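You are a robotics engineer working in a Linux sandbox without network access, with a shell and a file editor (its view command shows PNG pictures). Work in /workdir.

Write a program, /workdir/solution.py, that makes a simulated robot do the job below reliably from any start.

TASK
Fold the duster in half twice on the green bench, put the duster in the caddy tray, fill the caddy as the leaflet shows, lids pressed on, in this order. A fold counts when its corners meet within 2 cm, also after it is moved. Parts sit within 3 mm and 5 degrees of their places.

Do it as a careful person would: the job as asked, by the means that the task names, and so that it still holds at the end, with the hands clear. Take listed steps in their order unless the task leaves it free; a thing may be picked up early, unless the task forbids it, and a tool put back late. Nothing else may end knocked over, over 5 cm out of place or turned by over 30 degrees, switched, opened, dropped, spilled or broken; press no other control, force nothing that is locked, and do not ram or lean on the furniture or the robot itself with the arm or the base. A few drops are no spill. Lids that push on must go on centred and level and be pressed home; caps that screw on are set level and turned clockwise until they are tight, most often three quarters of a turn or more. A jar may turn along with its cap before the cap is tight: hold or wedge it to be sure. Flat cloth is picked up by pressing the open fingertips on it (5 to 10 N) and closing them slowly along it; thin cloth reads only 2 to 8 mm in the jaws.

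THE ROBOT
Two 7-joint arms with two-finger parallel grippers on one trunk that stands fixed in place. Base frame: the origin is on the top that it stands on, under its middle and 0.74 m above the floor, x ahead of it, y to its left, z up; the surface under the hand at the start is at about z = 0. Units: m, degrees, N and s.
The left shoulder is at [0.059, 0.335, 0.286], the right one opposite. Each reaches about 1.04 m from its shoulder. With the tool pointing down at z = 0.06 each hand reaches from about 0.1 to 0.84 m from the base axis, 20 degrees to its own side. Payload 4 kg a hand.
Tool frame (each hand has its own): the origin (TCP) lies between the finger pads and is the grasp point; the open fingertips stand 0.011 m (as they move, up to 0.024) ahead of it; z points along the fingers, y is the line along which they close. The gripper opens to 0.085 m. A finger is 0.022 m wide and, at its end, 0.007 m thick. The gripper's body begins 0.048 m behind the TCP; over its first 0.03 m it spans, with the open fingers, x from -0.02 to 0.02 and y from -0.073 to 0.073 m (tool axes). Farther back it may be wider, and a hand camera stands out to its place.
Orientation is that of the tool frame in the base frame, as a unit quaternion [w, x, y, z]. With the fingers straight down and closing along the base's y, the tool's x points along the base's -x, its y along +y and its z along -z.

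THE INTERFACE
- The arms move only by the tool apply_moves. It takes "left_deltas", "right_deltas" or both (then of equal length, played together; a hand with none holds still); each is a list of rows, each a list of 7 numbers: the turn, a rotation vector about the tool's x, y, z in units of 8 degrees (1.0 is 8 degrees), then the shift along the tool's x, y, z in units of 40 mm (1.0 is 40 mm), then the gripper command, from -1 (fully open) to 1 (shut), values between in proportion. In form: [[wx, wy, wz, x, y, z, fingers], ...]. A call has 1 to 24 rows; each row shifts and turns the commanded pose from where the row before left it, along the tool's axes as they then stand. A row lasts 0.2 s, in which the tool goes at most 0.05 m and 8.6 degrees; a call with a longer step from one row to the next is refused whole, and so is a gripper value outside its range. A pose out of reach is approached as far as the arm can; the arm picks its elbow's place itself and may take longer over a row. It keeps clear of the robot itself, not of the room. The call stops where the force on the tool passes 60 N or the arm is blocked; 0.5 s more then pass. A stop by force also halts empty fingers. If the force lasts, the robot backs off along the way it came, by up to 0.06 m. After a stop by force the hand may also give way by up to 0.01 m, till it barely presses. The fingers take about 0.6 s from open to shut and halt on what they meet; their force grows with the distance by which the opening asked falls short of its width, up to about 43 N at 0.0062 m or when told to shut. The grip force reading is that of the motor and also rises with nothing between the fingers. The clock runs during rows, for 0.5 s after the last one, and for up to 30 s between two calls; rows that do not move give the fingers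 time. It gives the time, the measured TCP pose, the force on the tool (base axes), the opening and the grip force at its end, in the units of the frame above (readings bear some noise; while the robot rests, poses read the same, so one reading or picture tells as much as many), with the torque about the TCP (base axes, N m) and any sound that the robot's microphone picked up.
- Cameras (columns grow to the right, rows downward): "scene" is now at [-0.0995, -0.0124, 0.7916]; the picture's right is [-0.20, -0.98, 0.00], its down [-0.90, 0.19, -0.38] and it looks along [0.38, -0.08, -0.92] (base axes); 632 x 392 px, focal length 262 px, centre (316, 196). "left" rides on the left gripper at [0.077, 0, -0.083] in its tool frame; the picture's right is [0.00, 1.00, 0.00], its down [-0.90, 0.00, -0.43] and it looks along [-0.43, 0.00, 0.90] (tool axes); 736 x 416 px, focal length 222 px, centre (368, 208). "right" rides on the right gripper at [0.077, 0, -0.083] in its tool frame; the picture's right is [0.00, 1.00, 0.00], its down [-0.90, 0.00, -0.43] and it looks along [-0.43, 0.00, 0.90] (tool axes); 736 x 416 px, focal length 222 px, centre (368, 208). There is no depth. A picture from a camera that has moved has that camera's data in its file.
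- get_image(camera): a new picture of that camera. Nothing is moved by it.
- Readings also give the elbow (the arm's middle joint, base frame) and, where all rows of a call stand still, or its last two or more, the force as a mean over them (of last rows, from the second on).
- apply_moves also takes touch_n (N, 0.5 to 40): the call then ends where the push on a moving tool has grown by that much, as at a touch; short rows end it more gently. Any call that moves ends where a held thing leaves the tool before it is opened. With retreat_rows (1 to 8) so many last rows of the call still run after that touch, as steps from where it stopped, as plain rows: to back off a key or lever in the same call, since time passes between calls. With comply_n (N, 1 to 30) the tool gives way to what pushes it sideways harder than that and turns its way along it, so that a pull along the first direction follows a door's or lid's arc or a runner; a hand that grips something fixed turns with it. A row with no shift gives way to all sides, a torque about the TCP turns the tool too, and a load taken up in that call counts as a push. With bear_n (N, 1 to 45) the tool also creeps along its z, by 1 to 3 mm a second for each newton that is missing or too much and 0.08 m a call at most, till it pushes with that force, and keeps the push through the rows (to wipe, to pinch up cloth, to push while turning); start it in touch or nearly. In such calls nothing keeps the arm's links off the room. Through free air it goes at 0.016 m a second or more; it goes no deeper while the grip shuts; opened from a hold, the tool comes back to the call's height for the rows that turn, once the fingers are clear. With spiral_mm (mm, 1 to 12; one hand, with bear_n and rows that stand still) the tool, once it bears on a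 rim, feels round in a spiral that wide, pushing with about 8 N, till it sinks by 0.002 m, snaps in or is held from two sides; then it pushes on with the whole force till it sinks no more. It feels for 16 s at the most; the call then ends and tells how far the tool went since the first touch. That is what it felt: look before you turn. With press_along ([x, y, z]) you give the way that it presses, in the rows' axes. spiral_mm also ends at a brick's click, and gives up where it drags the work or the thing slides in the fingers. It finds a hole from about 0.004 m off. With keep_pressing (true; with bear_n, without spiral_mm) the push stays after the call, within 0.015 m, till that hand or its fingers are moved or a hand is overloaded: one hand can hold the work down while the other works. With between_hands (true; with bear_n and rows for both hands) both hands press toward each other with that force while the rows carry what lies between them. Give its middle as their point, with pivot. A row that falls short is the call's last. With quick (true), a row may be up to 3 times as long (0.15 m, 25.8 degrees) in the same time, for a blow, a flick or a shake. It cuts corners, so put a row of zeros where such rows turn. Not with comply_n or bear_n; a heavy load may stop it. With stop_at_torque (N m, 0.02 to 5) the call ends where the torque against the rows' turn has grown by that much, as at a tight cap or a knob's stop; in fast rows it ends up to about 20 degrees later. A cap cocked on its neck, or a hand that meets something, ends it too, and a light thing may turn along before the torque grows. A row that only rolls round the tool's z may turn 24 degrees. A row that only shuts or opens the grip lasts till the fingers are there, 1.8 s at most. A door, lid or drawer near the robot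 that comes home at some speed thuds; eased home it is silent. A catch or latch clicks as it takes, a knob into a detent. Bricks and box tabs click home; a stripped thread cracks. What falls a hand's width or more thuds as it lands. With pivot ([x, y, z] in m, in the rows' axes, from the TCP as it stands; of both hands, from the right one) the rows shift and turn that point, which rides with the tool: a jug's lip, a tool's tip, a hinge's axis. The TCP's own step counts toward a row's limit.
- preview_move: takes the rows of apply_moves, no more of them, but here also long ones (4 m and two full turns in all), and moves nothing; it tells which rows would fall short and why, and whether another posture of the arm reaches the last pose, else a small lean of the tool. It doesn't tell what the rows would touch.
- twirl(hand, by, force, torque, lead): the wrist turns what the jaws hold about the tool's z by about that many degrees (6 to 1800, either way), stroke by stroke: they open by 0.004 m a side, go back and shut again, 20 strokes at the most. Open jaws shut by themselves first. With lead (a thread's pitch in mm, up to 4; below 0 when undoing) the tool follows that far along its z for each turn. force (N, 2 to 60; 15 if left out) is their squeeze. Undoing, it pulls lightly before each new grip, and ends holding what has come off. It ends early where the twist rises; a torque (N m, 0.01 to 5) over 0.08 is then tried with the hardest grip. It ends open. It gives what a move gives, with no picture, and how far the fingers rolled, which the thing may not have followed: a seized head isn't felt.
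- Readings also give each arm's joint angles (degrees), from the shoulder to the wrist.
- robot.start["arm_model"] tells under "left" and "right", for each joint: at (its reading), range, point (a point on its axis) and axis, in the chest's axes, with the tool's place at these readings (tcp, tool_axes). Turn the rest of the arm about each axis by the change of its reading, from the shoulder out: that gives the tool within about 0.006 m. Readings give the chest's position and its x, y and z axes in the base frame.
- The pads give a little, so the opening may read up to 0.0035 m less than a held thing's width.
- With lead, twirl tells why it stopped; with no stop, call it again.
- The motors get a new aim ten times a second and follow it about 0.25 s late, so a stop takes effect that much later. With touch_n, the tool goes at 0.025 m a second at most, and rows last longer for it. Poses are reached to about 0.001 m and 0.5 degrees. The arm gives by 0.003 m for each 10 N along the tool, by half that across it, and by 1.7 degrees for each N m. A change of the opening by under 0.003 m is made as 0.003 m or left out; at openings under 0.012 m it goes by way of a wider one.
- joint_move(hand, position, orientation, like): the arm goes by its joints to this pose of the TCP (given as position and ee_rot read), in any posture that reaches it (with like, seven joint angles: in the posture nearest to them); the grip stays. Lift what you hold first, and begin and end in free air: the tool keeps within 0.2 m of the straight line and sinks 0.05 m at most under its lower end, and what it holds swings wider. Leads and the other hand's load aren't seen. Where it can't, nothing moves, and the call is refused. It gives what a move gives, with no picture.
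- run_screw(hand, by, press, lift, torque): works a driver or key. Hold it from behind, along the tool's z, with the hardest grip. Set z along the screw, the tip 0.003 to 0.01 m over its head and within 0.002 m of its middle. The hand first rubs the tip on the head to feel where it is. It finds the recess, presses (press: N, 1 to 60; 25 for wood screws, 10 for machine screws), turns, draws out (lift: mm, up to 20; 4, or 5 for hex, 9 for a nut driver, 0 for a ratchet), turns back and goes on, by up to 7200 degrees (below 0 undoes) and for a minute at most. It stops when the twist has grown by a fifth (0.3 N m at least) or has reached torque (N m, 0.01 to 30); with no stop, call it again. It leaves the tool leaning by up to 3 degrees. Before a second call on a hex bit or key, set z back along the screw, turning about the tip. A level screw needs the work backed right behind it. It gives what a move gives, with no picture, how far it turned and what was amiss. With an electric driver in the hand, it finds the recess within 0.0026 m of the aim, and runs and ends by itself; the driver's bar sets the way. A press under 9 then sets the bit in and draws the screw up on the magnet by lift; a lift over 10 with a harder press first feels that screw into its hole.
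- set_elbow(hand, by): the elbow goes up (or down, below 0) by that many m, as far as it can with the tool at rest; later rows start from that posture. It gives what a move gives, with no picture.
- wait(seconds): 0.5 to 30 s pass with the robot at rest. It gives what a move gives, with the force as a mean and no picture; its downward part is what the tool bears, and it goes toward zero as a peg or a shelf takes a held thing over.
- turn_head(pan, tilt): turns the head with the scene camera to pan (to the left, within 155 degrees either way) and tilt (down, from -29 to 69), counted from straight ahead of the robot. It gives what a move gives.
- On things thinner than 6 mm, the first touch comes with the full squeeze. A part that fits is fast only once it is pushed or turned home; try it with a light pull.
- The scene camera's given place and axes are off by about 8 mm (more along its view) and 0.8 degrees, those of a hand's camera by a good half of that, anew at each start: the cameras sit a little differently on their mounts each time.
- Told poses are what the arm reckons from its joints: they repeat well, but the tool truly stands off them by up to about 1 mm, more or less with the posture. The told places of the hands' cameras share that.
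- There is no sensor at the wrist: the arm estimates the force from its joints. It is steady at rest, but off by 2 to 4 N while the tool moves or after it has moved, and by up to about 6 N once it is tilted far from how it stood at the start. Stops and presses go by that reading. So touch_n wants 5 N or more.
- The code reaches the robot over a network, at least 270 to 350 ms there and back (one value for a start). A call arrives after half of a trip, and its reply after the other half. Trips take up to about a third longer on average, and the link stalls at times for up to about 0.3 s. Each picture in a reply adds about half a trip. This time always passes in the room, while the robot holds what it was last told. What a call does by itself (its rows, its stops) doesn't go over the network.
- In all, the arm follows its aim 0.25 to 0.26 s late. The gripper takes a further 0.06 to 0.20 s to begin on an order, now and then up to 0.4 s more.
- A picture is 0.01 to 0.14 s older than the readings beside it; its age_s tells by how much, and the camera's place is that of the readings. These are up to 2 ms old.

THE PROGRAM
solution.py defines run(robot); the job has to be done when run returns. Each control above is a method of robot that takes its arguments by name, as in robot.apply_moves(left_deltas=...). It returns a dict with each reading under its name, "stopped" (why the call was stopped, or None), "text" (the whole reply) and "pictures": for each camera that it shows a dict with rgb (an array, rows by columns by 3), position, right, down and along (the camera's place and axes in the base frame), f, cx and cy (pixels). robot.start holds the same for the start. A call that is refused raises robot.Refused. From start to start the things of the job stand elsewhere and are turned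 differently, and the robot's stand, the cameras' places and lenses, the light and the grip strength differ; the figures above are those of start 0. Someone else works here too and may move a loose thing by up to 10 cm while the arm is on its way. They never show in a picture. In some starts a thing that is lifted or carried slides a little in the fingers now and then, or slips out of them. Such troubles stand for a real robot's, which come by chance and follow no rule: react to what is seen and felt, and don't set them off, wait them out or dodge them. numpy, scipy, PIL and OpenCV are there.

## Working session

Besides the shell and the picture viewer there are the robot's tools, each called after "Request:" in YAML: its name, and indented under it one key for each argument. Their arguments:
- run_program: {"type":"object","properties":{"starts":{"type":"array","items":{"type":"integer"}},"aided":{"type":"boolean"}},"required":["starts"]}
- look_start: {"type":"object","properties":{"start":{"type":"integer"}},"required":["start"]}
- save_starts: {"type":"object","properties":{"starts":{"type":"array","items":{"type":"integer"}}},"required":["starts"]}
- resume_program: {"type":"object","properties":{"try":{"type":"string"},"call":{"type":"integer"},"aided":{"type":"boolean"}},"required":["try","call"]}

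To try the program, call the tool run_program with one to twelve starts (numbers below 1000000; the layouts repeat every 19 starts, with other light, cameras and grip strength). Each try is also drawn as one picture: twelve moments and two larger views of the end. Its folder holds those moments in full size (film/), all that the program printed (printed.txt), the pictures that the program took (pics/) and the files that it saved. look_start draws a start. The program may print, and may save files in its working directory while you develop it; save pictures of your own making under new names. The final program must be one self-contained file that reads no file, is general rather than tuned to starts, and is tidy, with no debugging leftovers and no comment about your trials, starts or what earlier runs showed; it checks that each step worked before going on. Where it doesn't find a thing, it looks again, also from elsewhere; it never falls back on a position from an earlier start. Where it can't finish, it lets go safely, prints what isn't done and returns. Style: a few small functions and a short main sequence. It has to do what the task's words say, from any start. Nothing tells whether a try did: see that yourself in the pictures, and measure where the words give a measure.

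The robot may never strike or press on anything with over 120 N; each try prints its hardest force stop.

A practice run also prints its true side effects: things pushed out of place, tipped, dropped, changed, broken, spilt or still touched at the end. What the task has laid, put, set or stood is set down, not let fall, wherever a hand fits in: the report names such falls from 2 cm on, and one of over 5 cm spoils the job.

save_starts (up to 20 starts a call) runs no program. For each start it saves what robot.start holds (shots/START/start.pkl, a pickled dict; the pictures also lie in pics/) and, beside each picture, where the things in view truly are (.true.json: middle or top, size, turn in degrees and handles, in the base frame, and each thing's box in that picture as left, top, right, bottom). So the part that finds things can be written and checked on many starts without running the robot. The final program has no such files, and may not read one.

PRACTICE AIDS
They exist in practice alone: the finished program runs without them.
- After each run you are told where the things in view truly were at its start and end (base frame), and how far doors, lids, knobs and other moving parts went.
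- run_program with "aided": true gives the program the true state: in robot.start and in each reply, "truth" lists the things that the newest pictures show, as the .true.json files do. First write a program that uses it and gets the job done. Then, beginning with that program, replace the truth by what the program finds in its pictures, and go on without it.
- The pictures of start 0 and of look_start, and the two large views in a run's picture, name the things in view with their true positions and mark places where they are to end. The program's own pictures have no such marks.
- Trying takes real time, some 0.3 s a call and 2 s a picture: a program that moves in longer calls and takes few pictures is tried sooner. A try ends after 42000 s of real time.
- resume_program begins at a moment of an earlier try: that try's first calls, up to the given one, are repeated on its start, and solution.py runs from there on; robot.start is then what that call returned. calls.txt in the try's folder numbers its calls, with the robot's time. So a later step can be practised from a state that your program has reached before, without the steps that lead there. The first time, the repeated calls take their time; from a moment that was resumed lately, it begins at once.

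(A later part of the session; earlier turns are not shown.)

View /workdir/v/a.png

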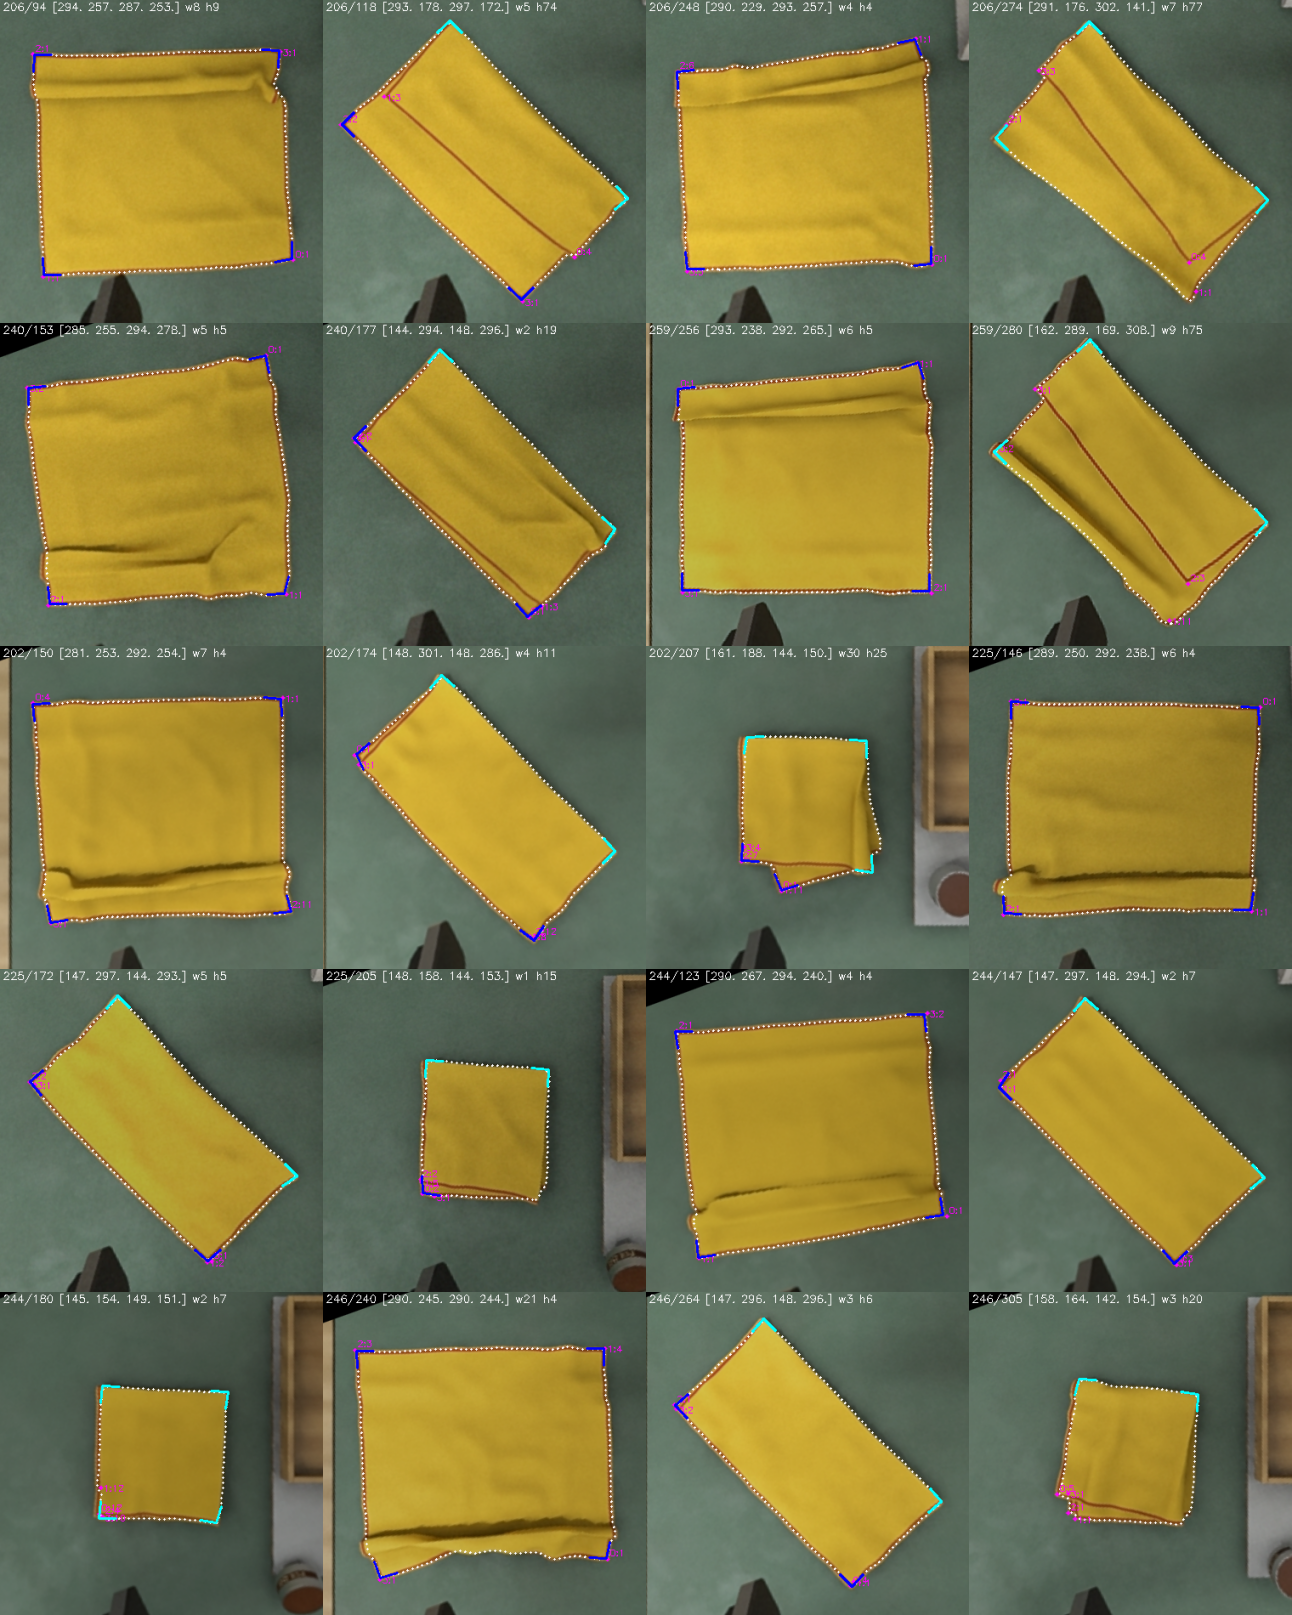

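```bash
cd /workdir && cat dev/t_f2.py; cat > dev/t_f3.py <<'E'
# t_f3.py RUN... : corner courses in second folds
import sys,re,glob,numpy as np
for run in sys.argv[1:]:
  for d in sorted(glob.glob(f'/workdir/runs/{run}_start*')):
    seg=re.split(r'VIEW ',open(d+'/log.txt').read())
    for a,b in zip(seg[1:],seg[2:]):
        if ' L 2 ' in a.split('\n')[0] and ' laid ' in a:
            g=(re.search(r'GAP (\S+)',b) or re.search(r'open (\S+)',b))[1]
            print(d.split('/')[-1],a.split()[0],re.search(r'GAP (\S+ \S+)',a)[1],'->',g, re.findall(r'leans (.*)',a)[0])
            for t in('hung','laid'):
                m=re.search(t+r' \d+ (\[.*?\]) (\[\[.*\]\])',a); print('    ',t,m[1],m[2])
E
python3 dev/t_f3.py 033 034
```

```text
import sys,re,glob,numpy as np
for run in sorted(sum([glob.glob(f'/workdir/runs/{x}_start*') for x in sys.argv[1:]],[])):
    on=False;o=[]
    for l in open(run+'/log.txt'):
        if 'VIEW' in l:
            if on: o.append('end '+(re.search(r'GAP.*',l) or [''])[0]); break
            on=' L 2 ' in l
        m=re.search(r' (pinched|hung|laid) (\d+) (\[.*?\]) (\[\[.*\]\])',l)
        if on and m:
            C=np.array(eval(m[4])); o.append(f"{m[1]} {m[3] if m[1]=='pinched' else ''} 1-2 {(C[1]-C[2]).tolist()} 0-3 {(C[0]-C[3]).tolist()}".replace(', ',','))
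    if o: print(run.split('/')[-1][9:],' | '.join(o))
033_start130 95 [6,8] z[1,3,1,1] -> 11 [4, 8]
     hung [0.0039, 0.0045] [[-8,24,35],[10,18,31],[11,23,29],[1,24,32]]
     laid [0.0036, 0.0045] [[-133,28,4],[-122,27,1],[-131,28,2],[-130,29,3]]
033_start145 221 [34,2] z[1,8,1,1] -> 42 [3, 6]
     hung [0.0028, 0.0024] [[5,-18,19],[-18,-22,21],[-7,7,33],[1,-4,40]]
     laid [0.0028, 0.0024] [[-140,-5,2],[-140,-7,11],[-131,24,1],[-99,2,8]]
033_start149 189 [11,9] z[11,2,1,8] -> 20 [3, 9]
     hung [0.005, 0.0036] [[-19,24,37],[0,21,39],[-2,22,26],[-15,13,32]]
     laid [0.0036, 0.0036] [[-133,25,13],[-118,29,1],[-136,25,1],[-132,20,9]]
033_start151 213 [8,9] z[4,1,1,4] -> 19 [4, 14]
     hung [0.004, 0.0027] [[-10,19,34],[14,14,37],[16,10,28],[-11,16,33]]
     laid [0.004, 0.0027] [[-133,27,8],[-114,30,5],[-130,26,1],[-130,27,7]]
033_start183 122 [9,9] z[1,1,1,1] -> 29 [3, 6]
     hung [0.0041, 0.0041] [[-10,26,32],[-14,29,61],[12,41,44],[9,24,29]]
     laid [0.0041, 0.0041] [[-130,35,1],[-104,42,4],[-110,47,3],[-132,31,1]]
033_start183 305 [1,3] z[1,1,2,2] -> 0.32 [4, 7]
     hung [0.0099, 0.0035] [[23,-47,1],[10,-47,1],[-4,13,32],[-3,25,46]]
     laid [0.0029, 0.0035] [[-175,-55,1],[-179,-44,1],[-115,40,1],[-82,41,2]]
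033_start77 103 [4,4] z[3,3,1,1] -> 12 [5, 8]
     hung [0.0045, 0.0032] [[-7,14,33],[9,14,30],[7,19,27],[-2,17,27]]
     laid [0.0045, 0.0032] [[-133,27,6],[-123,25,1],[-132,27,3],[-134,26,4]]
033_start80 93 [4,2] z[3,3,1,1] -> 14 [4, 8]
     hung [0.0056, 0.0032] [[-4,25,34],[14,16,30],[12,17,25],[-3,22,26]]
     laid [0.0056, 0.0032] [[-132,28,6],[-123,23,1],[-135,22,2],[-137,25,4]]
033_start81 103 [5,5] z[3,3,1,1] -> 15 [2, 6]
     hung [0.004, 0.0056] [[-14,30,34],[12,17,30],[13,22,28],[2,23,29]]
     laid [0.004, 0.0032] [[-132,33,5],[-119,27,1],[-131,30,1],[-131,33,3]]
034_start202 174 [7,12] z[1,8,12,1] -> 68 [3, 6]
     hung [0.0023, 0.0036] [[1,-28,1],[-14,-30,9],[-23,18,38],[9,9,34]]
     laid [0.0023, 0.0036] [[-164,-23,2],[-161,-23,11],[-130,23,6],[-112,21,4]]
034_start221 229 [4,4] z[1,1,2,4] -> 14 [2, 6]
     hung [0.0041, 0.0031] [[6,19,30],[-9,14,31],[-10,14,38],[13,15,32]]
     laid [0.0041, 0.0031] [[-130,24,2],[-132,21,3],[-133,22,4],[-119,24,1]]
034_start225 172 [5,7] z[1,2,2,1] -> 26 [4, 10]
     hung [0.0041, 0.0036] [[-11,21,28],[-16,19,40],[13,23,31],[12,13,25]]
     laid [0.0036, 0.0036] [[-131,34,2],[-118,34,6],[-115,35,3],[-135,19,1]]
034_start227 146 [5,4] z[3,5,1,1] -> 20 [4, 8]
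     hung [0.0048, 0.0036] [[-10,15,34],[19,15,30],[3,20,25],[-10,16,26]]
     laid [0.0044, 0.0036] [[-130,24,5],[-115,29,1],[-133,25,1],[-134,24,3]]
034_start244 147 [9,4] z[3,1,1,1] -> 35 [3, 11]
     hung [0.0045, 0.0033] [[0,18,34],[5,17,34],[5,18,26],[-1,15,27]]
     laid [0.0045, 0.0033] [[-132,25,13],[-100,23,12],[-135,21,6],[-135,21,11]]
034_start246 264 [7,5] z[4,1,1,2] -> 36 [4, 7]
     hung [0.0035, 0.0038] [[-13,42,64],[1,15,29],[-2,27,32],[1,23,42]]
     laid [0.0035, 0.0038] [[-104,44,5],[-133,23,1],[-126,31,1],[-103,31,1]]
034_start263 93 [6,5] z[3,5,3,1] -> 16 [4, 12]
     hung [0.0044, 0.0041] [[-11,21,33],[7,15,31],[8,20,27],[1,20,29]]
     laid [0.0044, 0.0037] [[-133,27,5],[-119,23,1],[-131,27,1],[-131,27,3]]
```

```bash
cd /workdir && cat > dev/t_f4.py <<'E'
# t_f4.py RUN... : offsets of the layers before the second fold, grip widths on the way, and the result
from cached import *
for run in sys.argv[1:]:
    for key,V,C,o in cached(run):
        _,s,n=key.split(':'); L=open(f'/workdir/runs/{run}_start{s}/log.txt').read()
        seg=re.split(r'VIEW ',L); j=[k for k,x in enumerate(seg) if x.startswith(n+' ')][0]
        if ' L 2 ' in seg[j].split('\n')[0] and ' laid ' in seg[j] and j+1<len(seg):
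            prev=re.search(r'pinched \d+ \[.*?\] (\[\[.*\]\])',seg[j-1]); P=np.array(eval(prev[1])); top=np.argsort(P[:,0])[:2]
            out=-unit(V.folds().sum(axis=0)); along=np.cross(out,Z); top=top[np.argsort(-C[top]@along)]; bot=[k for k in range(4) if k not in top]; bot=np.array(bot)[np.argsort(-C[bot]@along)]
            d=(C[top]-C[bot])@np.array([out,along]).T*1000
            calls=[]; f=open(f'/workdir/runs/{run}_start{s}/calls.pkl','rb')
            try:
                while 1: calls.append(pickle.load(f))
            except EOFError: pass
            a=int(re.search(r'pinched (\d+)',seg[j])[1]); b=int(re.search(r'laid (\d+)',seg[j])[1])
            g=(re.search(r'GAP (\S+)',seg[j+1]) or re.search(r'open (\S+)',seg[j+1]))[1]
            print(key,top,'out',d[:,0].round(),'along',d[:,1].round(),'z',(C[top,2]*1000).round(),'shut',[round(float(x)*1e4) for x in re.findall(r'shut \d+ \[\(([\d.]+)',seg[j])],[round(c[2]['left_grip_width']*1e4) for c in calls[a:b]],'F',round(calls[a][2]['left_gripper_force']),'->',g)
E
cd dev; python3 t_f4.py 030 033 034
```

```text
Traceback (most recent call last):
  File "/workdir/dev/t_f4.py", line 17, in <module>
    print(key,top,'out',d[:,0].round(),'along',d[:,1].round(),'z',(C[top,2]*1000).round(),'shut',[round(float(x)*1e4) for x in re.findall(r'shut \d+ \[\(([\d.]+)',seg[j])],[round(c[2]['left_grip_width']*1e4) for c in calls[a:b]],'F',round(calls[a][2]['left_gripper_force']),'->',g)
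                                                                                                                                                                                   ~~~~^^^^^^^^^^^^^^^^^^^
KeyError: 'left_grip_width'
```

```bash
cd /workdir/dev && sed -i "s/for c in calls\[a:b\]\],'F',round(calls\[a\]\[2\]\['left_gripper_force'\])/for c in calls[a:b] if 'left_grip_width' in c[2]]/" t_f4.py && python3 t_f4.py 030 033 034
```

```text
030:57:95 [1 0] out [1. 1.] along [-5. -6.] z [6. 4.] shut [41, 56] [52, 52, 52] -> 15
030:59:103 [1 0] out [-2.  2.] along [-4. -5.] z [4. 3.] shut [31, 52] [47, 47, 47] -> 14
030:60:172 [3 2] out [3. 1.] along [-3. -2.] z [ 4. 13.] shut [32, 28, 38] [38, 38, 38] -> 31
030:63:101 [1 0] out [1. 1.] along [-2. -4.] z [2. 3.] shut [65, 55] [53, 53, 53] -> 14
030:64:101 [1 0] out [2. 1.] along [-4. -5.] z [3. 3.] shut [44, 53] [53, 53, 48] -> 12
030:64:216 [3 0] out [-30.  -3.] along [-263. -283.] z [1. 5.] shut [65, 24, 68] [24, 24] -> 0.29
030:65:128 [1 0] out [3. 2.] along [-4. -2.] z [3. 2.] shut [63, 46] [38, 38, 38] -> 12
030:73:172 [3 2] out [1. 2.] along [-0. -2.] z [3. 2.] shut [27, 65] [42, 42, 42] -> 15
030:75:214 [1 0] out [6. 3.] along [-6. -3.] z [6. 2.] shut [54, 41] [37, 37, 37] -> 55
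033:130:95 [1 0] out [-0. -1.] along [-6. -8.] z [3. 1.] shut [48, 39] [39, 39, 36] -> 11
033:145:221 [3 2] out [-1. 33.] along [2. 6.] z [1. 1.] shut [24, 76] [28, 28, 28] -> 42
033:149:189 [1 0] out [7. 3.] along [-8. -8.] z [ 2. 11.] shut [36, 73] [50, 50, 36] -> 20
033:151:213 [1 0] out [ 3. -4.] along [-7. -8.] z [1. 4.] shut [27, 40] [40, 40, 40] -> 19
033:183:122 [2 1] out [8. 9.] along [5. 4.] z [1. 1.] shut [49, 23, 75] [41, 41, 41] -> 29
033:183:305 [3 2] out [2. 1.] along [-2.  1.] z [2. 2.] shut [35, 23, 104] [99, 99, 29] -> 0.32
033:77:103 [1 0] out [-1.  1.] along [-3. -4.] z [3. 3.] shut [32, 48] [45, 45, 45] -> 12
033:80:93 [1 0] out [-1. -0.] along [-3. -1.] z [3. 3.] shut [32, 56] [56, 56, 56] -> 14
033:81:103 [1 0] out [-1.  1.] along [-5. -5.] z [3. 3.] shut [60, 40] [40, 40, 40] -> 15
034:202:174 [3 2] out [ 4. -2.] along [-11.  -5.] z [ 1. 12.] shut [36, 36] [23, 23, 23] -> 68
034:221:229 [3 2] out [-1.  4.] along [-2. -2.] z [4. 2.] shut [31, 43] [41, 41, 41] -> 14
034:225:172 [2 1] out [2. 4.] along [6. 3.] z [2. 2.] shut [43, 43] [41, 41, 36] -> 26
034:227:146 [1 0] out [ 3. -3.] along [-1.  3.] z [5. 3.] shut [36, 48] [48, 48, 44] -> 20
034:244:147 [1 0] out [6. 1.] along [-6. -3.] z [1. 3.] shut [33, 60] [45, 45, 45] -> 35
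034:246:264 [3 0] out [2. 6.] along [-5. -1.] z [2. 4.] shut [46, 28, 88] [35, 35, 35] -> 36
034:263:93 [1 0] out [-4.  1.] along [-4. -5.] z [5. 3.] shut [41, 44] [44, 44, 44] -> 16
```

```bash
cd /workdir/dev && cat > t_light.py <<'E'
# t_light.py cols scale RUN:S:call ... : shading, stretched
from cached import *
want=sys.argv[3:]; D={k:(V,C) for k,V,C,o in cached(*sorted({w[:3] for w in want})) if k in want}; out=[]
for k in want:
    V,C=D[k]; st=np.arange(.17,-.17,-.001); g=np.stack(np.meshgrid(st,st,[0],indexing='ij'),-1)[:,:,0]+V.middle
    im=np.clip((V.at(V.light,g)-1)*900+150,0,255)*(V.at(V.mask,g)>.5); im=cv2.cvtColor(im.astype(np.uint8),cv2.COLOR_GRAY2BGR); cv2.putText(im,k,(3,12),0,.45,(0,255,255),1); out.append(im)
k=float(sys.argv[2]); cv2.imwrite('/workdir/v/a.png',cv2.resize(grid(out,int(sys.argv[1])),None,fx=k,fy=k,interpolation=cv2.INTER_AREA))
E
python3 t_light.py 5 0.8 033:77:72 033:80:69 033:81:79 033:130:71 034:263:69 034:227:120 034:244:123 034:225:146 034:221:205 034:202:150 033:77:103 033:80:93 033:81:103 033:130:95 034:263:93 034:227:146 034:244:147 034:225:172 034:221:229 034:202:174
```

```text
(no output)
```

View /workdir/v/a.png

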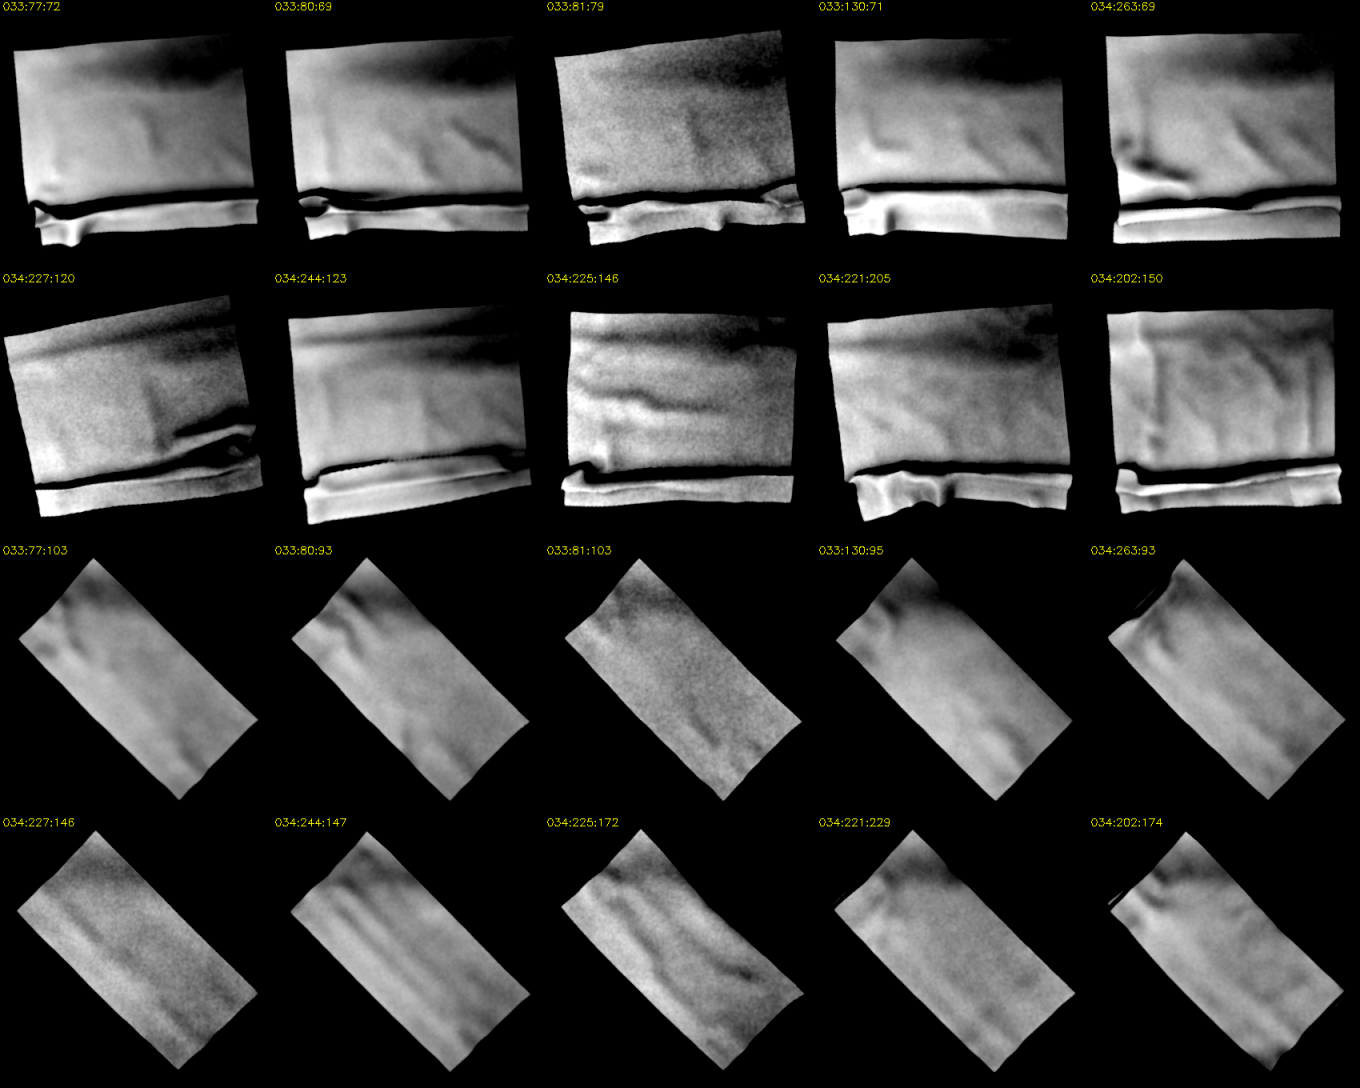

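```bash
cd /workdir && for i in 7 8 9 10 11 12 13; do echo "== $i"; grep -vE '^\s*$' dev/exp$i.py | cut -c1-190 | head -24; done 2>/dev/null | head -150; cat dev/queue.txt | head -20
```

```text
== 7
def truth_of(rig,part,m):
    T=rig.robot.truth or []; T=T['things'] if isinstance(T,dict) else T
    T=[t for t in T if t['name'].split()[-1]==part.name.split()[-1] and t['name'].split()[0] in('small','polish','shine') and ('bottle' not in part.name or part.name in t['name'])]
    return min(T,key=lambda t:norm(m-t['centre'])) if T else None
def note(rig,tag,part,frame,q,ref):
    m=part.middle(frame); T=truth_of(rig,part,m)
    log(' ',tag,rig.robot.n,'q',round(q,2),'d',((m-part.middle(ref))*1000).round(1),'ang',round(angle_between(frame[:3,2],ref[:3,2]),1),*(['true-est',((T['centre']-m)*1000).round(1),'tilt',T
def run(robot):
    rig=Rig(Spy(robot))
    rig.room=find_room([look(rig,'scene')])
    rig.glide({h:[pose(level(rig.tool(h)[:3,3],.24),downward())] for h in HANDS})
    rig.travel('left',pose(rig.room.board[:3,3]+[-.02,.5,.2],downward(0,-15)))
    P,T=zip(*[(view(rig,HAND,p),rig.tool(HAND)) for p in SURVEY[HAND]])
    calibrate(rig,HAND,P,T,.02); find_leaflet(rig.room,P); log('caddy',rig.room.caddy[:3,3],bearing(rig.room.caddy[:3,0]),rig.room.leaflet)
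    rig.parts=leaflet_parts(); survey(rig,rig.parts,P)
    fill_caddy(rig)
    view(rig,HAND,SURVEY[HAND][0])
== 8
VAR={0:{},1:dict(sweep=(.005,.010)),2:dict(press=8),3:dict(rise=(.15,.10),pinch=.045,inset=.014,short=(.033,.033)),
     5:dict(rise=(.15,.10),sweep=(.005,.010),press=15),9:dict(side=(.025,.025,.032,.013)),
     7:dict(pinch=.035,inset=.010,short=(.025,.025),stow=(.05,.015)),10:dict(rise=(.15,.10),side=(.03,.03,.035,.013),sweep=(.006,.012))}
def run(robot):
    rig=Rig(Spy(robot)); P.update(VAR.get(which(rig),{})); log(which(rig),VAR.get(which(rig)))
    try: do_duster(rig,prepare(rig))
    except Trouble as e: log('END',e); print(e)
== 9
import os
def T(rig,tag,cam='scene',ref=None):
    rig.robot.get_image(camera=cam); t=true_things(rig,'duster')
    if not t: log(tag,'unseen'); return
    C=np.array(t[0]['own_corners']); D=norm(C[:,None]-C)
    log(tag,rig.robot.n,'t',rig.robot.t,'open',t[0]['lies_open'],'top',t[0]['top_z'],mm(C-(C[2]*[1,1,0] if ref is None else ref)),'near',mm(np.sort(D)[:,1]),'max',mm(D.max()),'c2',mm(C[2]))
    return C,np.array(t[0]['corners']),np.array(t[0]['centre'])
def pinch2(rig,grips,onward,opening,bear=8):
    low={h:shifted(f,Z*(0.004+0.011*abs(f[2,0]))) for h,f in grips.items()}
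    rig.jaws(dict.fromkeys(grips,opening))
    rig.line_up({h:[shifted(low[h],0.05*Z),low[h],*(s[h] for s in onward)] for h in grips})
    rig.glide({h:[low[h]] for h in grips},0.08)
    g=1-2*opening/FULL_OPEN; fingers=np.r_[np.full(3,g),np.linspace(g,1,int(opening/.0045)),1]
    rig.opening.update(dict.fromkeys(grips,0))
    rig.play(dict.fromkeys(grips,np.c_[np.zeros((len(fingers),6)),fingers]),bear_n=bear)
    log('  pinched',rig.robot.n,[(rig.width(h),round(angle_between(rig.tool(h)[:3,2],-Z))) for h in grips],mm(tips_of(rig,list(grips))))
def lay_path(L,drag,end):
    return [(0,L+.015),(.01,L),(.04,L-.015),(.07,L-.04),(L+drag-.04,end+.025),(L+drag,end)]
def run(robot):
    rig=Rig(Spy(robot)); log(os.getcwd())
    C,K,m=T(rig,'flat'); c=np.array(true_things(rig,'care caddy')[0]['centre']); rig.room=Room(pose(level(c)),pose(level(c))); cy=c[1]
    op1,op2,op3=.04,.05,.03
    try:
        # fold 1: crease along y
== 10
import os
def T(rig,tag,cam='scene',ref=None):
    rig.robot.get_image(camera=cam); t=true_things(rig,'duster')
    if not t: log(tag,'unseen'); return
    C=np.array(t[0]['own_corners']); D=norm(C[:,None]-C)
    log(tag,rig.robot.n,'t',rig.robot.t,'open',t[0]['lies_open'],'top',t[0]['top_z'],mm(C-(C[2]*[1,1,0] if ref is None else ref)),'near',mm(np.sort(D)[:,1]),'max',mm(D.max()),'c2',mm(C[2]))
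    return C,np.array(t[0]['corners']),np.array(t[0]['centre'])
def pinch2(rig,grips,onward,opening,bear=8):
    low={h:shifted(f,Z*(0.004+0.011*abs(f[2,0]))) for h,f in grips.items()}
    rig.jaws(dict.fromkeys(grips,opening))
    rig.line_up({h:[shifted(low[h],0.05*Z),low[h],*(s[h] for s in onward)] for h in grips})
    rig.glide({h:[low[h]] for h in grips},0.08)
    g=1-2*opening/FULL_OPEN; fingers=np.r_[np.full(3,g),np.linspace(g,1,int(opening/.0045)),1]
    rig.opening.update(dict.fromkeys(grips,0))
    rig.play(dict.fromkeys(grips,np.c_[np.zeros((len(fingers),6)),fingers]),bear_n=bear)
    log('  pinched',rig.robot.n,[(rig.width(h),round(angle_between(rig.tool(h)[:3,2],-Z))) for h in grips],mm(tips_of(rig,list(grips))))
def lay_path(L,drag,end):
    return [(0,L+.02),(.01,L),(.04,L-.015),(.07,L-.04),(L+drag-.04,end+.025),(L+drag,end)]
def bar(rig,middle,angle,span,z,tw,square=False):
    lean=8 if span<.2 else 3
    return holding(rig,level(middle,z)+np.outer([.5,-.5],span*heading(angle)),(0,tw),(lean,lean if tw else -lean),square)
def dab(rig,p,yaw,forces):
    rig.jaws({'left':0}); low=holding(rig,[level(p,.004)],yaw)['left']; rig.travel('left',shifted(low,.04*Z),low)
    for f in forces:
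== 11
F=lambda f,o,h,st,z:dict(force=f,open=o,hover=h,stroke=st,stow_z=z)
VAR={0:F(8,.045,.0045,'shut',.005),1:F(8,.045,.0045,'open',.003),2:F(5,.045,.003,'shut',.005),3:F(8,.055,.003,'open',.003),4:F(8,.035,.0045,'shut',.003),5:F(5,.045,.0045,'open',.005),
6:F(8,.045,.003,'shut',.003),7:F(8,.055,.0045,'shut',.005),8:F(8,.035,.003,'open',.005),9:F(8,.045,.003,'open',.005),10:F(5,.045,.0045,'shut',.003),11:F(8,.045,.003,'shut',.005)}
def run(robot):
    rig=Rig(Spy(robot)); w=which(rig); v=VAR.get(w,VAR[11]); P.update(v); log(w,v)
    try: do_duster(rig,prepare(rig))
    except Trouble as e: log('END',e)
    except Exception:
        import traceback; log('CRASH',traceback.format_exc())
    rig.robot.turn_head(pan=-150,tilt=-25); rig.robot.get_image(camera='scene')
== 12
import os
def run(robot):
    s=int(os.getcwd().split('start')[-1].split('_')[0]); st0=pickle.load(open(f'/workdir/shots/{s%19}/start.pkl','rb')); robot.start.update(arm_model=st0['arm_model'])
    Q=open('/workdir/dev/queue.txt').read().strip().split('\n'); open('/workdir/dev/queue.txt','w').write('\n'.join(Q[1:] or Q)); v=eval('dict('+Q[0]+')'); P.update(v); log(s,v)
    rig=Rig(Spy(robot)); rig.folded=v.get('folded',0); rig.robot.get_image(camera='scene')
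    c=level(true_things(rig,'care caddy')[0]['centre']); L=true_things(rig,'caddy leaflet')[0]['centre'][1]-c[1]; rig.room=Room(pose(c),pose(c),(L-.225,L+.225))
    rig.robot.get_image(camera='left'); m=level(true_things(rig,'duster')[0]['centre'])
    try: do_duster(rig,m)
    except Trouble as e: log('END',e)
    except Exception:
        import traceback; log('CRASH',traceback.format_exc())
    rig.robot.turn_head(pan=-150,tilt=-25); rig.robot.get_image(camera='scene')
== 13
A=dict(open1=.045,tent=.05,back=.015,open2=.035,higher=.012)
B=dict(open1=.07,tent=.03,back=.003,open2=.04)
C=dict(open1=.045,tent=.03,back=.003,open2=.03)
D=dict(open1=.045,tent=.03,back=.003,open2=.04,force2=5)
E=dict(open1=.06,tent=.04,back=.005,open2=.035)
H1=dict(carry='H'); H2=dict(carry='H',stow_force=5); C1=dict(carry='C',face=.03,stow_open=.042); C2=dict(carry='C',face=.03,stow_open=.042,stow_force=5)
K1=dict(C1,carry='K'); K2=dict(C2,carry='K')
VAR={k:{**a,**b} for k,(a,b) in enumerate([(A,H1),(B,C1),(C,K1),(D,H2),(E,C2),(A,K2),(B,H1),(C,C1),(D,K1),(E,H2),(B,K2),(C,C2)])}
def run(robot):
    rig=Rig(Spy(robot)); w=which(rig); v=VAR.get(w,VAR[11]); P.update(v); log(w,v)
    try: do_duster(rig,prepare(rig))
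    except Trouble as e: log('END',e)
    except Exception:
        import traceback; log('CRASH',traceback.format_exc())
    rig.robot.turn_head(pan=-150,tilt=-25); rig.robot.get_image(camera='scene')
tilt=35,tent=.08
```

```bash
cd /workdir/dev && cat > t_pleat.py <<'E'
from cached import *
for key,V,C,o in cached('030','033','034'):
    if V.middle_line is None: continue
    r=[]
    for edge,other in (([2,3],[1,0]),([1,0],[2,3])):
        e=V.quad[edge]; sides=unit(V.quad[other]-e); d=np.arange(.012,.11,.002)[:,None,None]
        ends=e+d*sides; rows=ends[:,:1]+np.linspace(.08,.92,40)[:,None]*(ends[:,1:]-ends[:,:1])
        sh=ndimage.uniform_filter1d(V.at(V.light,rows),3,axis=1); g=np.abs(sh[3:]-sh[:-3]).max(axis=0); r.append(np.percentile(g,[25,50,90]))
    _,s,n=key.split(':'); L=open(f'/workdir/runs/{key[:3]}_start{s}/log.txt').read(); pre=L[:L.index(f'VIEW {n} ')].split('VIEW')[-1]
    a=re.findall(r'ACT [Ss]\d*([+-])|(drag)',pre)
    print(key,''.join(a[-1]) if a else '?',(r[0]*100).round().astype(int),(r[1]*100).round().astype(int),(V.size[[1,3]]*1000).round().astype(int),sum(c.hemmed for c in V.corners))
E
python3 t_pleat.py | sort -k2,2 | awk '{printf "%-62s%s", $0, (NR%2?"":"\n")}'
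```

```text
030:60:606 + [11 22 33] [3 4 6] [255 267] 2                   034:202:97 + [20 30 39] [2 2 8] [271 259] 3                   
034:206:248 + [18 33 39] [6 7 8] [229 257] 4                  034:206:94 + [23 26 30] [ 4  6 10] [257 253] 4                
034:208:166 + [19 32 45] [3 5 9] [274 245] 2                  034:259:256 + [18 28 37] [3 4 5] [238 265] 4                  
034:265:259 + [25 29 43] [4 4 6] [258 252] 3                  030:57:72 - [2 3 3] [16 45 57] [275 209] 4                    
030:59:79 - [1 1 2] [43 49 68] [239 257] 4                    030:60:145 - [3 4 7] [35 45 50] [244 255] 5                   
030:60:494 - [3 5 7] [ 3  6 17] [273 298] 3                   030:60:579 - [4 5 6] [45 47 55] [254 239] 3                   
030:60:633 - [5 6 7] [46 50 58] [253 260] 3                   030:62:407 - [3 5 6] [28 33 39] [241 279] 3                   
030:63:77 - [1 1 2] [50 51 54] [247 268] 4                    030:64:560 - [3 4 6] [25 30 54] [290 233] 4                   
030:64:76 - [3 3 4] [12 22 60] [246 228] 4                    030:65:422 - [2 3 5] [39 45 55] [260 196] 4                   
030:65:77 - [1 1 2] [24 44 58] [262 278] 3                    033:130:71 - [2 3 4] [26 36 48] [240 262] 4                   
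033:132:91 - [2 4 4] [29 35 51] [237 273] 4                   033:145:125 - [4 4 6] [11 15 36] [274 236] 2                  
033:145:173 - [ 8 10 13] [48 60 69] [218 185] 2               033:149:102 - [3 3 5] [23 32 40] [188 238] 3                  
033:149:150 - [ 4  5 10] [29 35 60] [225 248] 2               033:151:139 - [ 4  6 12] [37 44 53] [194 257] 2               
033:151:187 - [4 5 6] [14 27 37] [216 207] 2                  033:164:123 - [6 7 9] [54 60 71] [208 194] 2                  
033:168:120 - [3 4 6] [30 47 61] [215 248] 2                  033:168:169 - [6 7 9] [30 34 45] [229 246] 2                  
033:168:217 - [ 8 10 11] [29 33 40] [186 226] 2               033:77:72 - [2 3 4] [40 42 52] [244 249] 4                    
033:80:69 - [2 3 4] [38 44 48] [232 255] 4                    033:81:79 - [3 3 4] [48 56 64] [243 247] 4                    
034:202:150 - [2 3 4] [45 48 59] [253 254] 4                  034:206:201 - [6 7 9] [31 50 60] [263 205] 3                  
034:221:129 - [4 6 8] [41 49 63] [227 256] 3                  034:221:205 - [3 3 5] [41 46 58] [245 255] 4                  
034:225:146 - [5 5 7] [45 49 57] [250 238] 4                  034:227:120 - [4 5 6] [41 52 69] [236 257] 4                  
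034:240:153 - [ 6  7 12] [12 45 64] [255 278] 4               034:244:123 - [4 5 7] [12 15 54] [267 240] 4                  
034:246:240 - [4 4 7] [42 54 65] [245 244] 4                  034:259:129 - [4 5 5] [45 55 67] [221 264] 3                  
034:259:179 - [ 5  6 15] [12 13 32] [262 270] 3               034:259:231 - [4 6 9] [21 47 69] [239 232] 4                  
034:263:69 - [2 3 4] [39 52 65] [266 264] 4                   034:265:233 - [4 5 7] [45 53 60] [256 267] 3                  
034:265:284 - [ 5  7 13] [15 29 36] [255 272] 3               034:265:337 - [4 5 8] [56 64 68] [245 251] 3                  
033:149:165 drag [ 5  5 10] [ 7  9 15] [260 277] 3            034:206:216 drag [6 6 8] [25 46 60] [290 193] 3               
034:208:181 drag [ 3  5 17] [3 4 6] [289 270] 2               034:208:196 drag [3 4 9] [2 5 8] [266 269] 2                  
```

```bash
cd /workdir && for s in 033_start77 033_start80 033_start130 034_start244 034_start225 034_start202; do grep -E "pinched|hung|laid|shut" runs/$s/log.txt | tail -12 | grep -A4 -B1 -m3 "shut" | cut -c8-140 | head -11 | tail -7; echo; done
```

```text
     laid 88 [0.0029, 0.0024] [[-289,-104,3],[-79,105,3],[-78,108,1],[-286,-102,1]]
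   shut 115 [(0.0032, 8)]
   shut 121 [(0.0048, 5)]
     pinched 122 [0.0048, 0.0032] [[-107,-79,3],[80,107,3],[80,111,1],[-106,-78,1]]
     hung 125 [0.0045, 0.0032] [[-7,14,33],[9,14,30],[7,19,27],[-2,17,27]]
     laid 127 [0.0045, 0.0032] [[-133,27,6],[-123,25,1],[-132,27,3],[-134,26,4]]
   shut 144 [(0.0035, 16)]

     laid 85 [0.0024, 0.0024] [[-286,-102,3],[-78,104,3],[-77,106,1],[-285,-101,1]]
   shut 105 [(0.0032, 8)]
   shut 111 [(0.0056, 4)]
     pinched 112 [0.0056, 0.0032] [[-109,-77,2],[80,105,3],[81,109,1],[-109,-75,1]]
     hung 115 [0.0056, 0.0032] [[-4,25,34],[14,16,30],[12,17,25],[-3,22,26]]
     laid 117 [0.0056, 0.0032] [[-132,28,6],[-123,23,1],[-135,22,2],[-137,25,4]]
   shut 134 [(0.0056, 15)]

     laid 87 [0.0025, 0.0025] [[-288,-102,1],[-80,105,3],[-76,109,1],[-283,-96,1]]
   shut 107 [(0.0048, 8)]
   shut 113 [(0.0039, 3)]
     pinched 114 [0.0039, 0.0048] [[-109,-80,1],[76,107,3],[79,111,1],[-108,-76,1]]
     hung 117 [0.0039, 0.0045] [[-8,24,35],[10,18,31],[11,23,29],[1,24,32]]
     laid 119 [0.0036, 0.0045] [[-133,28,4],[-122,27,1],[-131,28,2],[-130,29,3]]
   shut 136 [(0.0053, 15)]

     laid 139 [0.0024, 0.0021] [[-287,-100,3],[-79,107,1],[-70,107,1],[-284,-99,1]]
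   shut 159 [(0.0033, 11)]
   shut 165 [(0.006, 3)]
     pinched 166 [0.006, 0.0033] [[-108,-80,3],[77,106,2],[82,108,1],[-106,-78,1]]
     hung 169 [0.0045, 0.0033] [[0,18,34],[5,17,34],[5,18,26],[-1,15,27]]
     laid 171 [0.0045, 0.0033] [[-132,25,13],[-100,23,12],[-135,21,6],[-135,21,11]]
   shut 188 [(0.006, 15)]

     laid 162 [0.0024, 0.0029] [[-285,-104,1],[-285,-99,2],[-74,110,2],[-77,104,1]]
   shut 184 [(0.0043, 11)]
   shut 190 [(0.0043, 4)]
     pinched 191 [0.0043, 0.0036] [[-106,-73,1],[-99,-65,3],[77,112,2],[78,109,1]]
     hung 194 [0.0041, 0.0036] [[-11,21,28],[-16,19,40],[13,23,31],[12,13,25]]
     laid 196 [0.0036, 0.0036] [[-131,34,2],[-118,34,6],[-115,35,3],[-135,19,1]]
   shut 213 [(0.0053, 15)]

     hung 196 [0.0023, 0.0036] [[1,-28,1],[-14,-30,9],[-23,18,38],[9,9,34]]
     laid 198 [0.0023, 0.0036] [[-164,-23,2],[-161,-23,11],[-130,23,6],[-112,21,4]]
   shut 233 [(0.006, 6), (0.0068, 8)]
     pinched 234 [0.006, 0.0068] [[-135,-69,3],[-117,-60,24],[-109,-36,4],[-112,-5,7]]
   shut 259 [(0.0036, 0)]
   shut 309 [(0.0036, 5), (0.004, 6)]
     pinched 310 [0.0036, 0.004] [[-15,-111,1],[71,45,1],[197,98,6],[47,-46,7]]
```

```bash
cd /workdir && cat dev/rec.py | head -40; ls runs/034_start244/pics | tail -22 | tr '\n' ' '
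```

```text
# recorded pictures of a run, as Picture objects
import sys,glob,json,pickle,cv2,numpy as np; sys.path.insert(0,'/workdir/dev')
from off import load_src
from mont import mont
def calls(run):
    f=open(run+'/calls.pkl','rb'); out=[]
    try:
        while True: out.append(pickle.load(f))
    except (EOFError,pickle.UnpicklingError): return out
class Stub:
    def __init__(s,start): s.start=start
class Rec:
    def __init__(s,ns,run):
        s.ns=ns; s.run=run; s.calls=calls(run); st=s.calls[0][2]; st.setdefault('arm_model',pickle.load(open('/workdir/shots/0/start.pkl','rb'))['arm_model']); s.rig=ns['Rig'](Stub(st)); s.shots=[]; files=sorted(f for f in glob.glob(run+'/pics/*.png') if '/000_' not in f); files=files[len(files)-sum(c[0]=='get_image' for c in s.calls):]; k=0; state=st; s.truth={}
        for i,(n,kw,d) in enumerate(s.calls):
            if 'left_position' in d: state=d
            t=d.get('truth') or []; t=t['things'] if isinstance(t,dict) else t
            for x in t:
                if 'centre' in x: s.truth.setdefault((x['name'],tuple(x['centre'])),x)
            if n=='get_image': s.shots.append(dict(cam=kw['camera'],file=files[k],state=state,meta=d['cams'][kw['camera']],truth=t,call=i)); k+=1
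    def pic(s,i):
        x=s.shots[i]; s.rig.state=x['state']; return s.ns['picture_of'](s.rig,x['cam'],dict(x['meta'],rgb=cv2.imread(x['file'])[:,:,::-1]))
    def pics(s,cam): return [s.pic(i) for i,x in enumerate(s.shots) if x['cam']==cam]
    def true(s,name): return [t for t in s.truth.values() if t['name']==name]
def bgr(p,scale=1):
    im=np.clip(p.rgb[:,:,::-1]*170,0,255).astype(np.uint8)
    return cv2.resize(im,None,fx=scale,fy=scale,interpolation=cv2.INTER_CUBIC) if scale!=1 else im.copy()
def dots(im,px,col,scale=1,r=1):
    for u,v in (np.asarray(px).reshape(-1,2)+.5)*scale-.5:
        if -50<u<9000 and -50<v<9000: cv2.circle(im,(int(round(u*4)),int(round(v*4))),r*4,col,-1,cv2.LINE_AA if r>1 else 8,2)
def draw(ns,im,p,shape,frame,col=(255,0,255),scale=1,r=1):
    e=shape.edges(ns['apply'](np.linalg.inv(frame),p.camera[:3,3]))[0]; dots(im,p.project(ns['apply'](frame,e)),col,scale,r)
PAL={'green':(60,120,60),'grey':(170,170,170),'wood':(70,130,190),'amber':(0,140,255),'yellow':(0,255,255),'blue':(255,80,0),'cream':(230,255,255),'red':(0,0,255),'brown':(30,50,110),'black':(0,0,0),'metal':(255,200,200),'gold':(0,200,200)}
def classes(ns,p): 
    im=(np.einsum('chw,ck->hwk',p.chances,np.array([PAL.get(c,(0,0,0)) for c in ns['COLOURS']],np.float32))+(1-p.chance(*[c for c in ns['COLOURS'] if c in PAL]))[...,None]*[255,0,255]).clip(0,255).astype(np.uint8); return im
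def calibrated(ns,s,run=None,hands=('right',)):
    r=Rec(ns,run or f'runs/013_start{s}'); rig=r.rig; rig.room=ns['find_room']([r.pic(0)]); out={}
    for h in hands:
        I=[i for i,x in enumerate(r.shots) if x['cam']==h]
        if not run: I=I[:1]+I[2:] if h=='right' else I[1:4]
180_left.json 180_left.png 187_left.json 187_left.png 202_left.json 202_left.png 205_left.json 205_left.png 207_left.json 207_left.png 215_left.json 215_left.png 217_left.json 217_left.png 222_right.json 222_right.png 229_right.json 229_right.png 236_left.json 236_left.png 238_left.json 238_left.png 
```

```bash
cd /workdir && cat > dev/t_tips.py <<'E'
# t_tips.py cols RUN:S:calls ... : crops round the fingertips
import sys,cv2,glob,numpy as np
out=[]
for a in sys.argv[2:]:
    run,s,cs=a.split(':'); sys.path.insert(0,'/workdir/dev'); from rec import calls
    d=f'/workdir/runs/{run}_start{s}'; C=calls(d); I=[i for i,c in enumerate(C) if c[0]=='get_image']; F=sorted(f for f in glob.glob(d+'/pics/*.png') if '/000_' not in f)[-len(I):]
    for n in map(int,cs.split(',')):
        im=cv2.imread(F[I.index(n)]); im=cv2.resize(im[180:330,288:448],None,fx=2,fy=2,interpolation=cv2.INTER_CUBIC); cv2.putText(im,f'{s}/{n}',(3,14),0,.5,(255,255,255),1); out.append(im)
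n=int(sys.argv[1]); out+=[out[0]*0]*(-len(out)%n); cv2.imwrite('/workdir/v/a.png',np.vstack([np.hstack(out[i:i+n]) for i in range(0,len(out),n)]))
E
grep -E "pinched" runs/034_start202/log.txt | sed -n 6p | cut -c1-120; python3 dev/t_tips.py 4 033:77:122,125 033:80:112,115 034:225:191,194 034:202:193,196 034:244:166,169,171
```

```text
[  963]     pinched 193 [0.0036, 0.0036] [[85,109,1],[-106,-77,9],[-107,-79,11],[75,101,2]]
```

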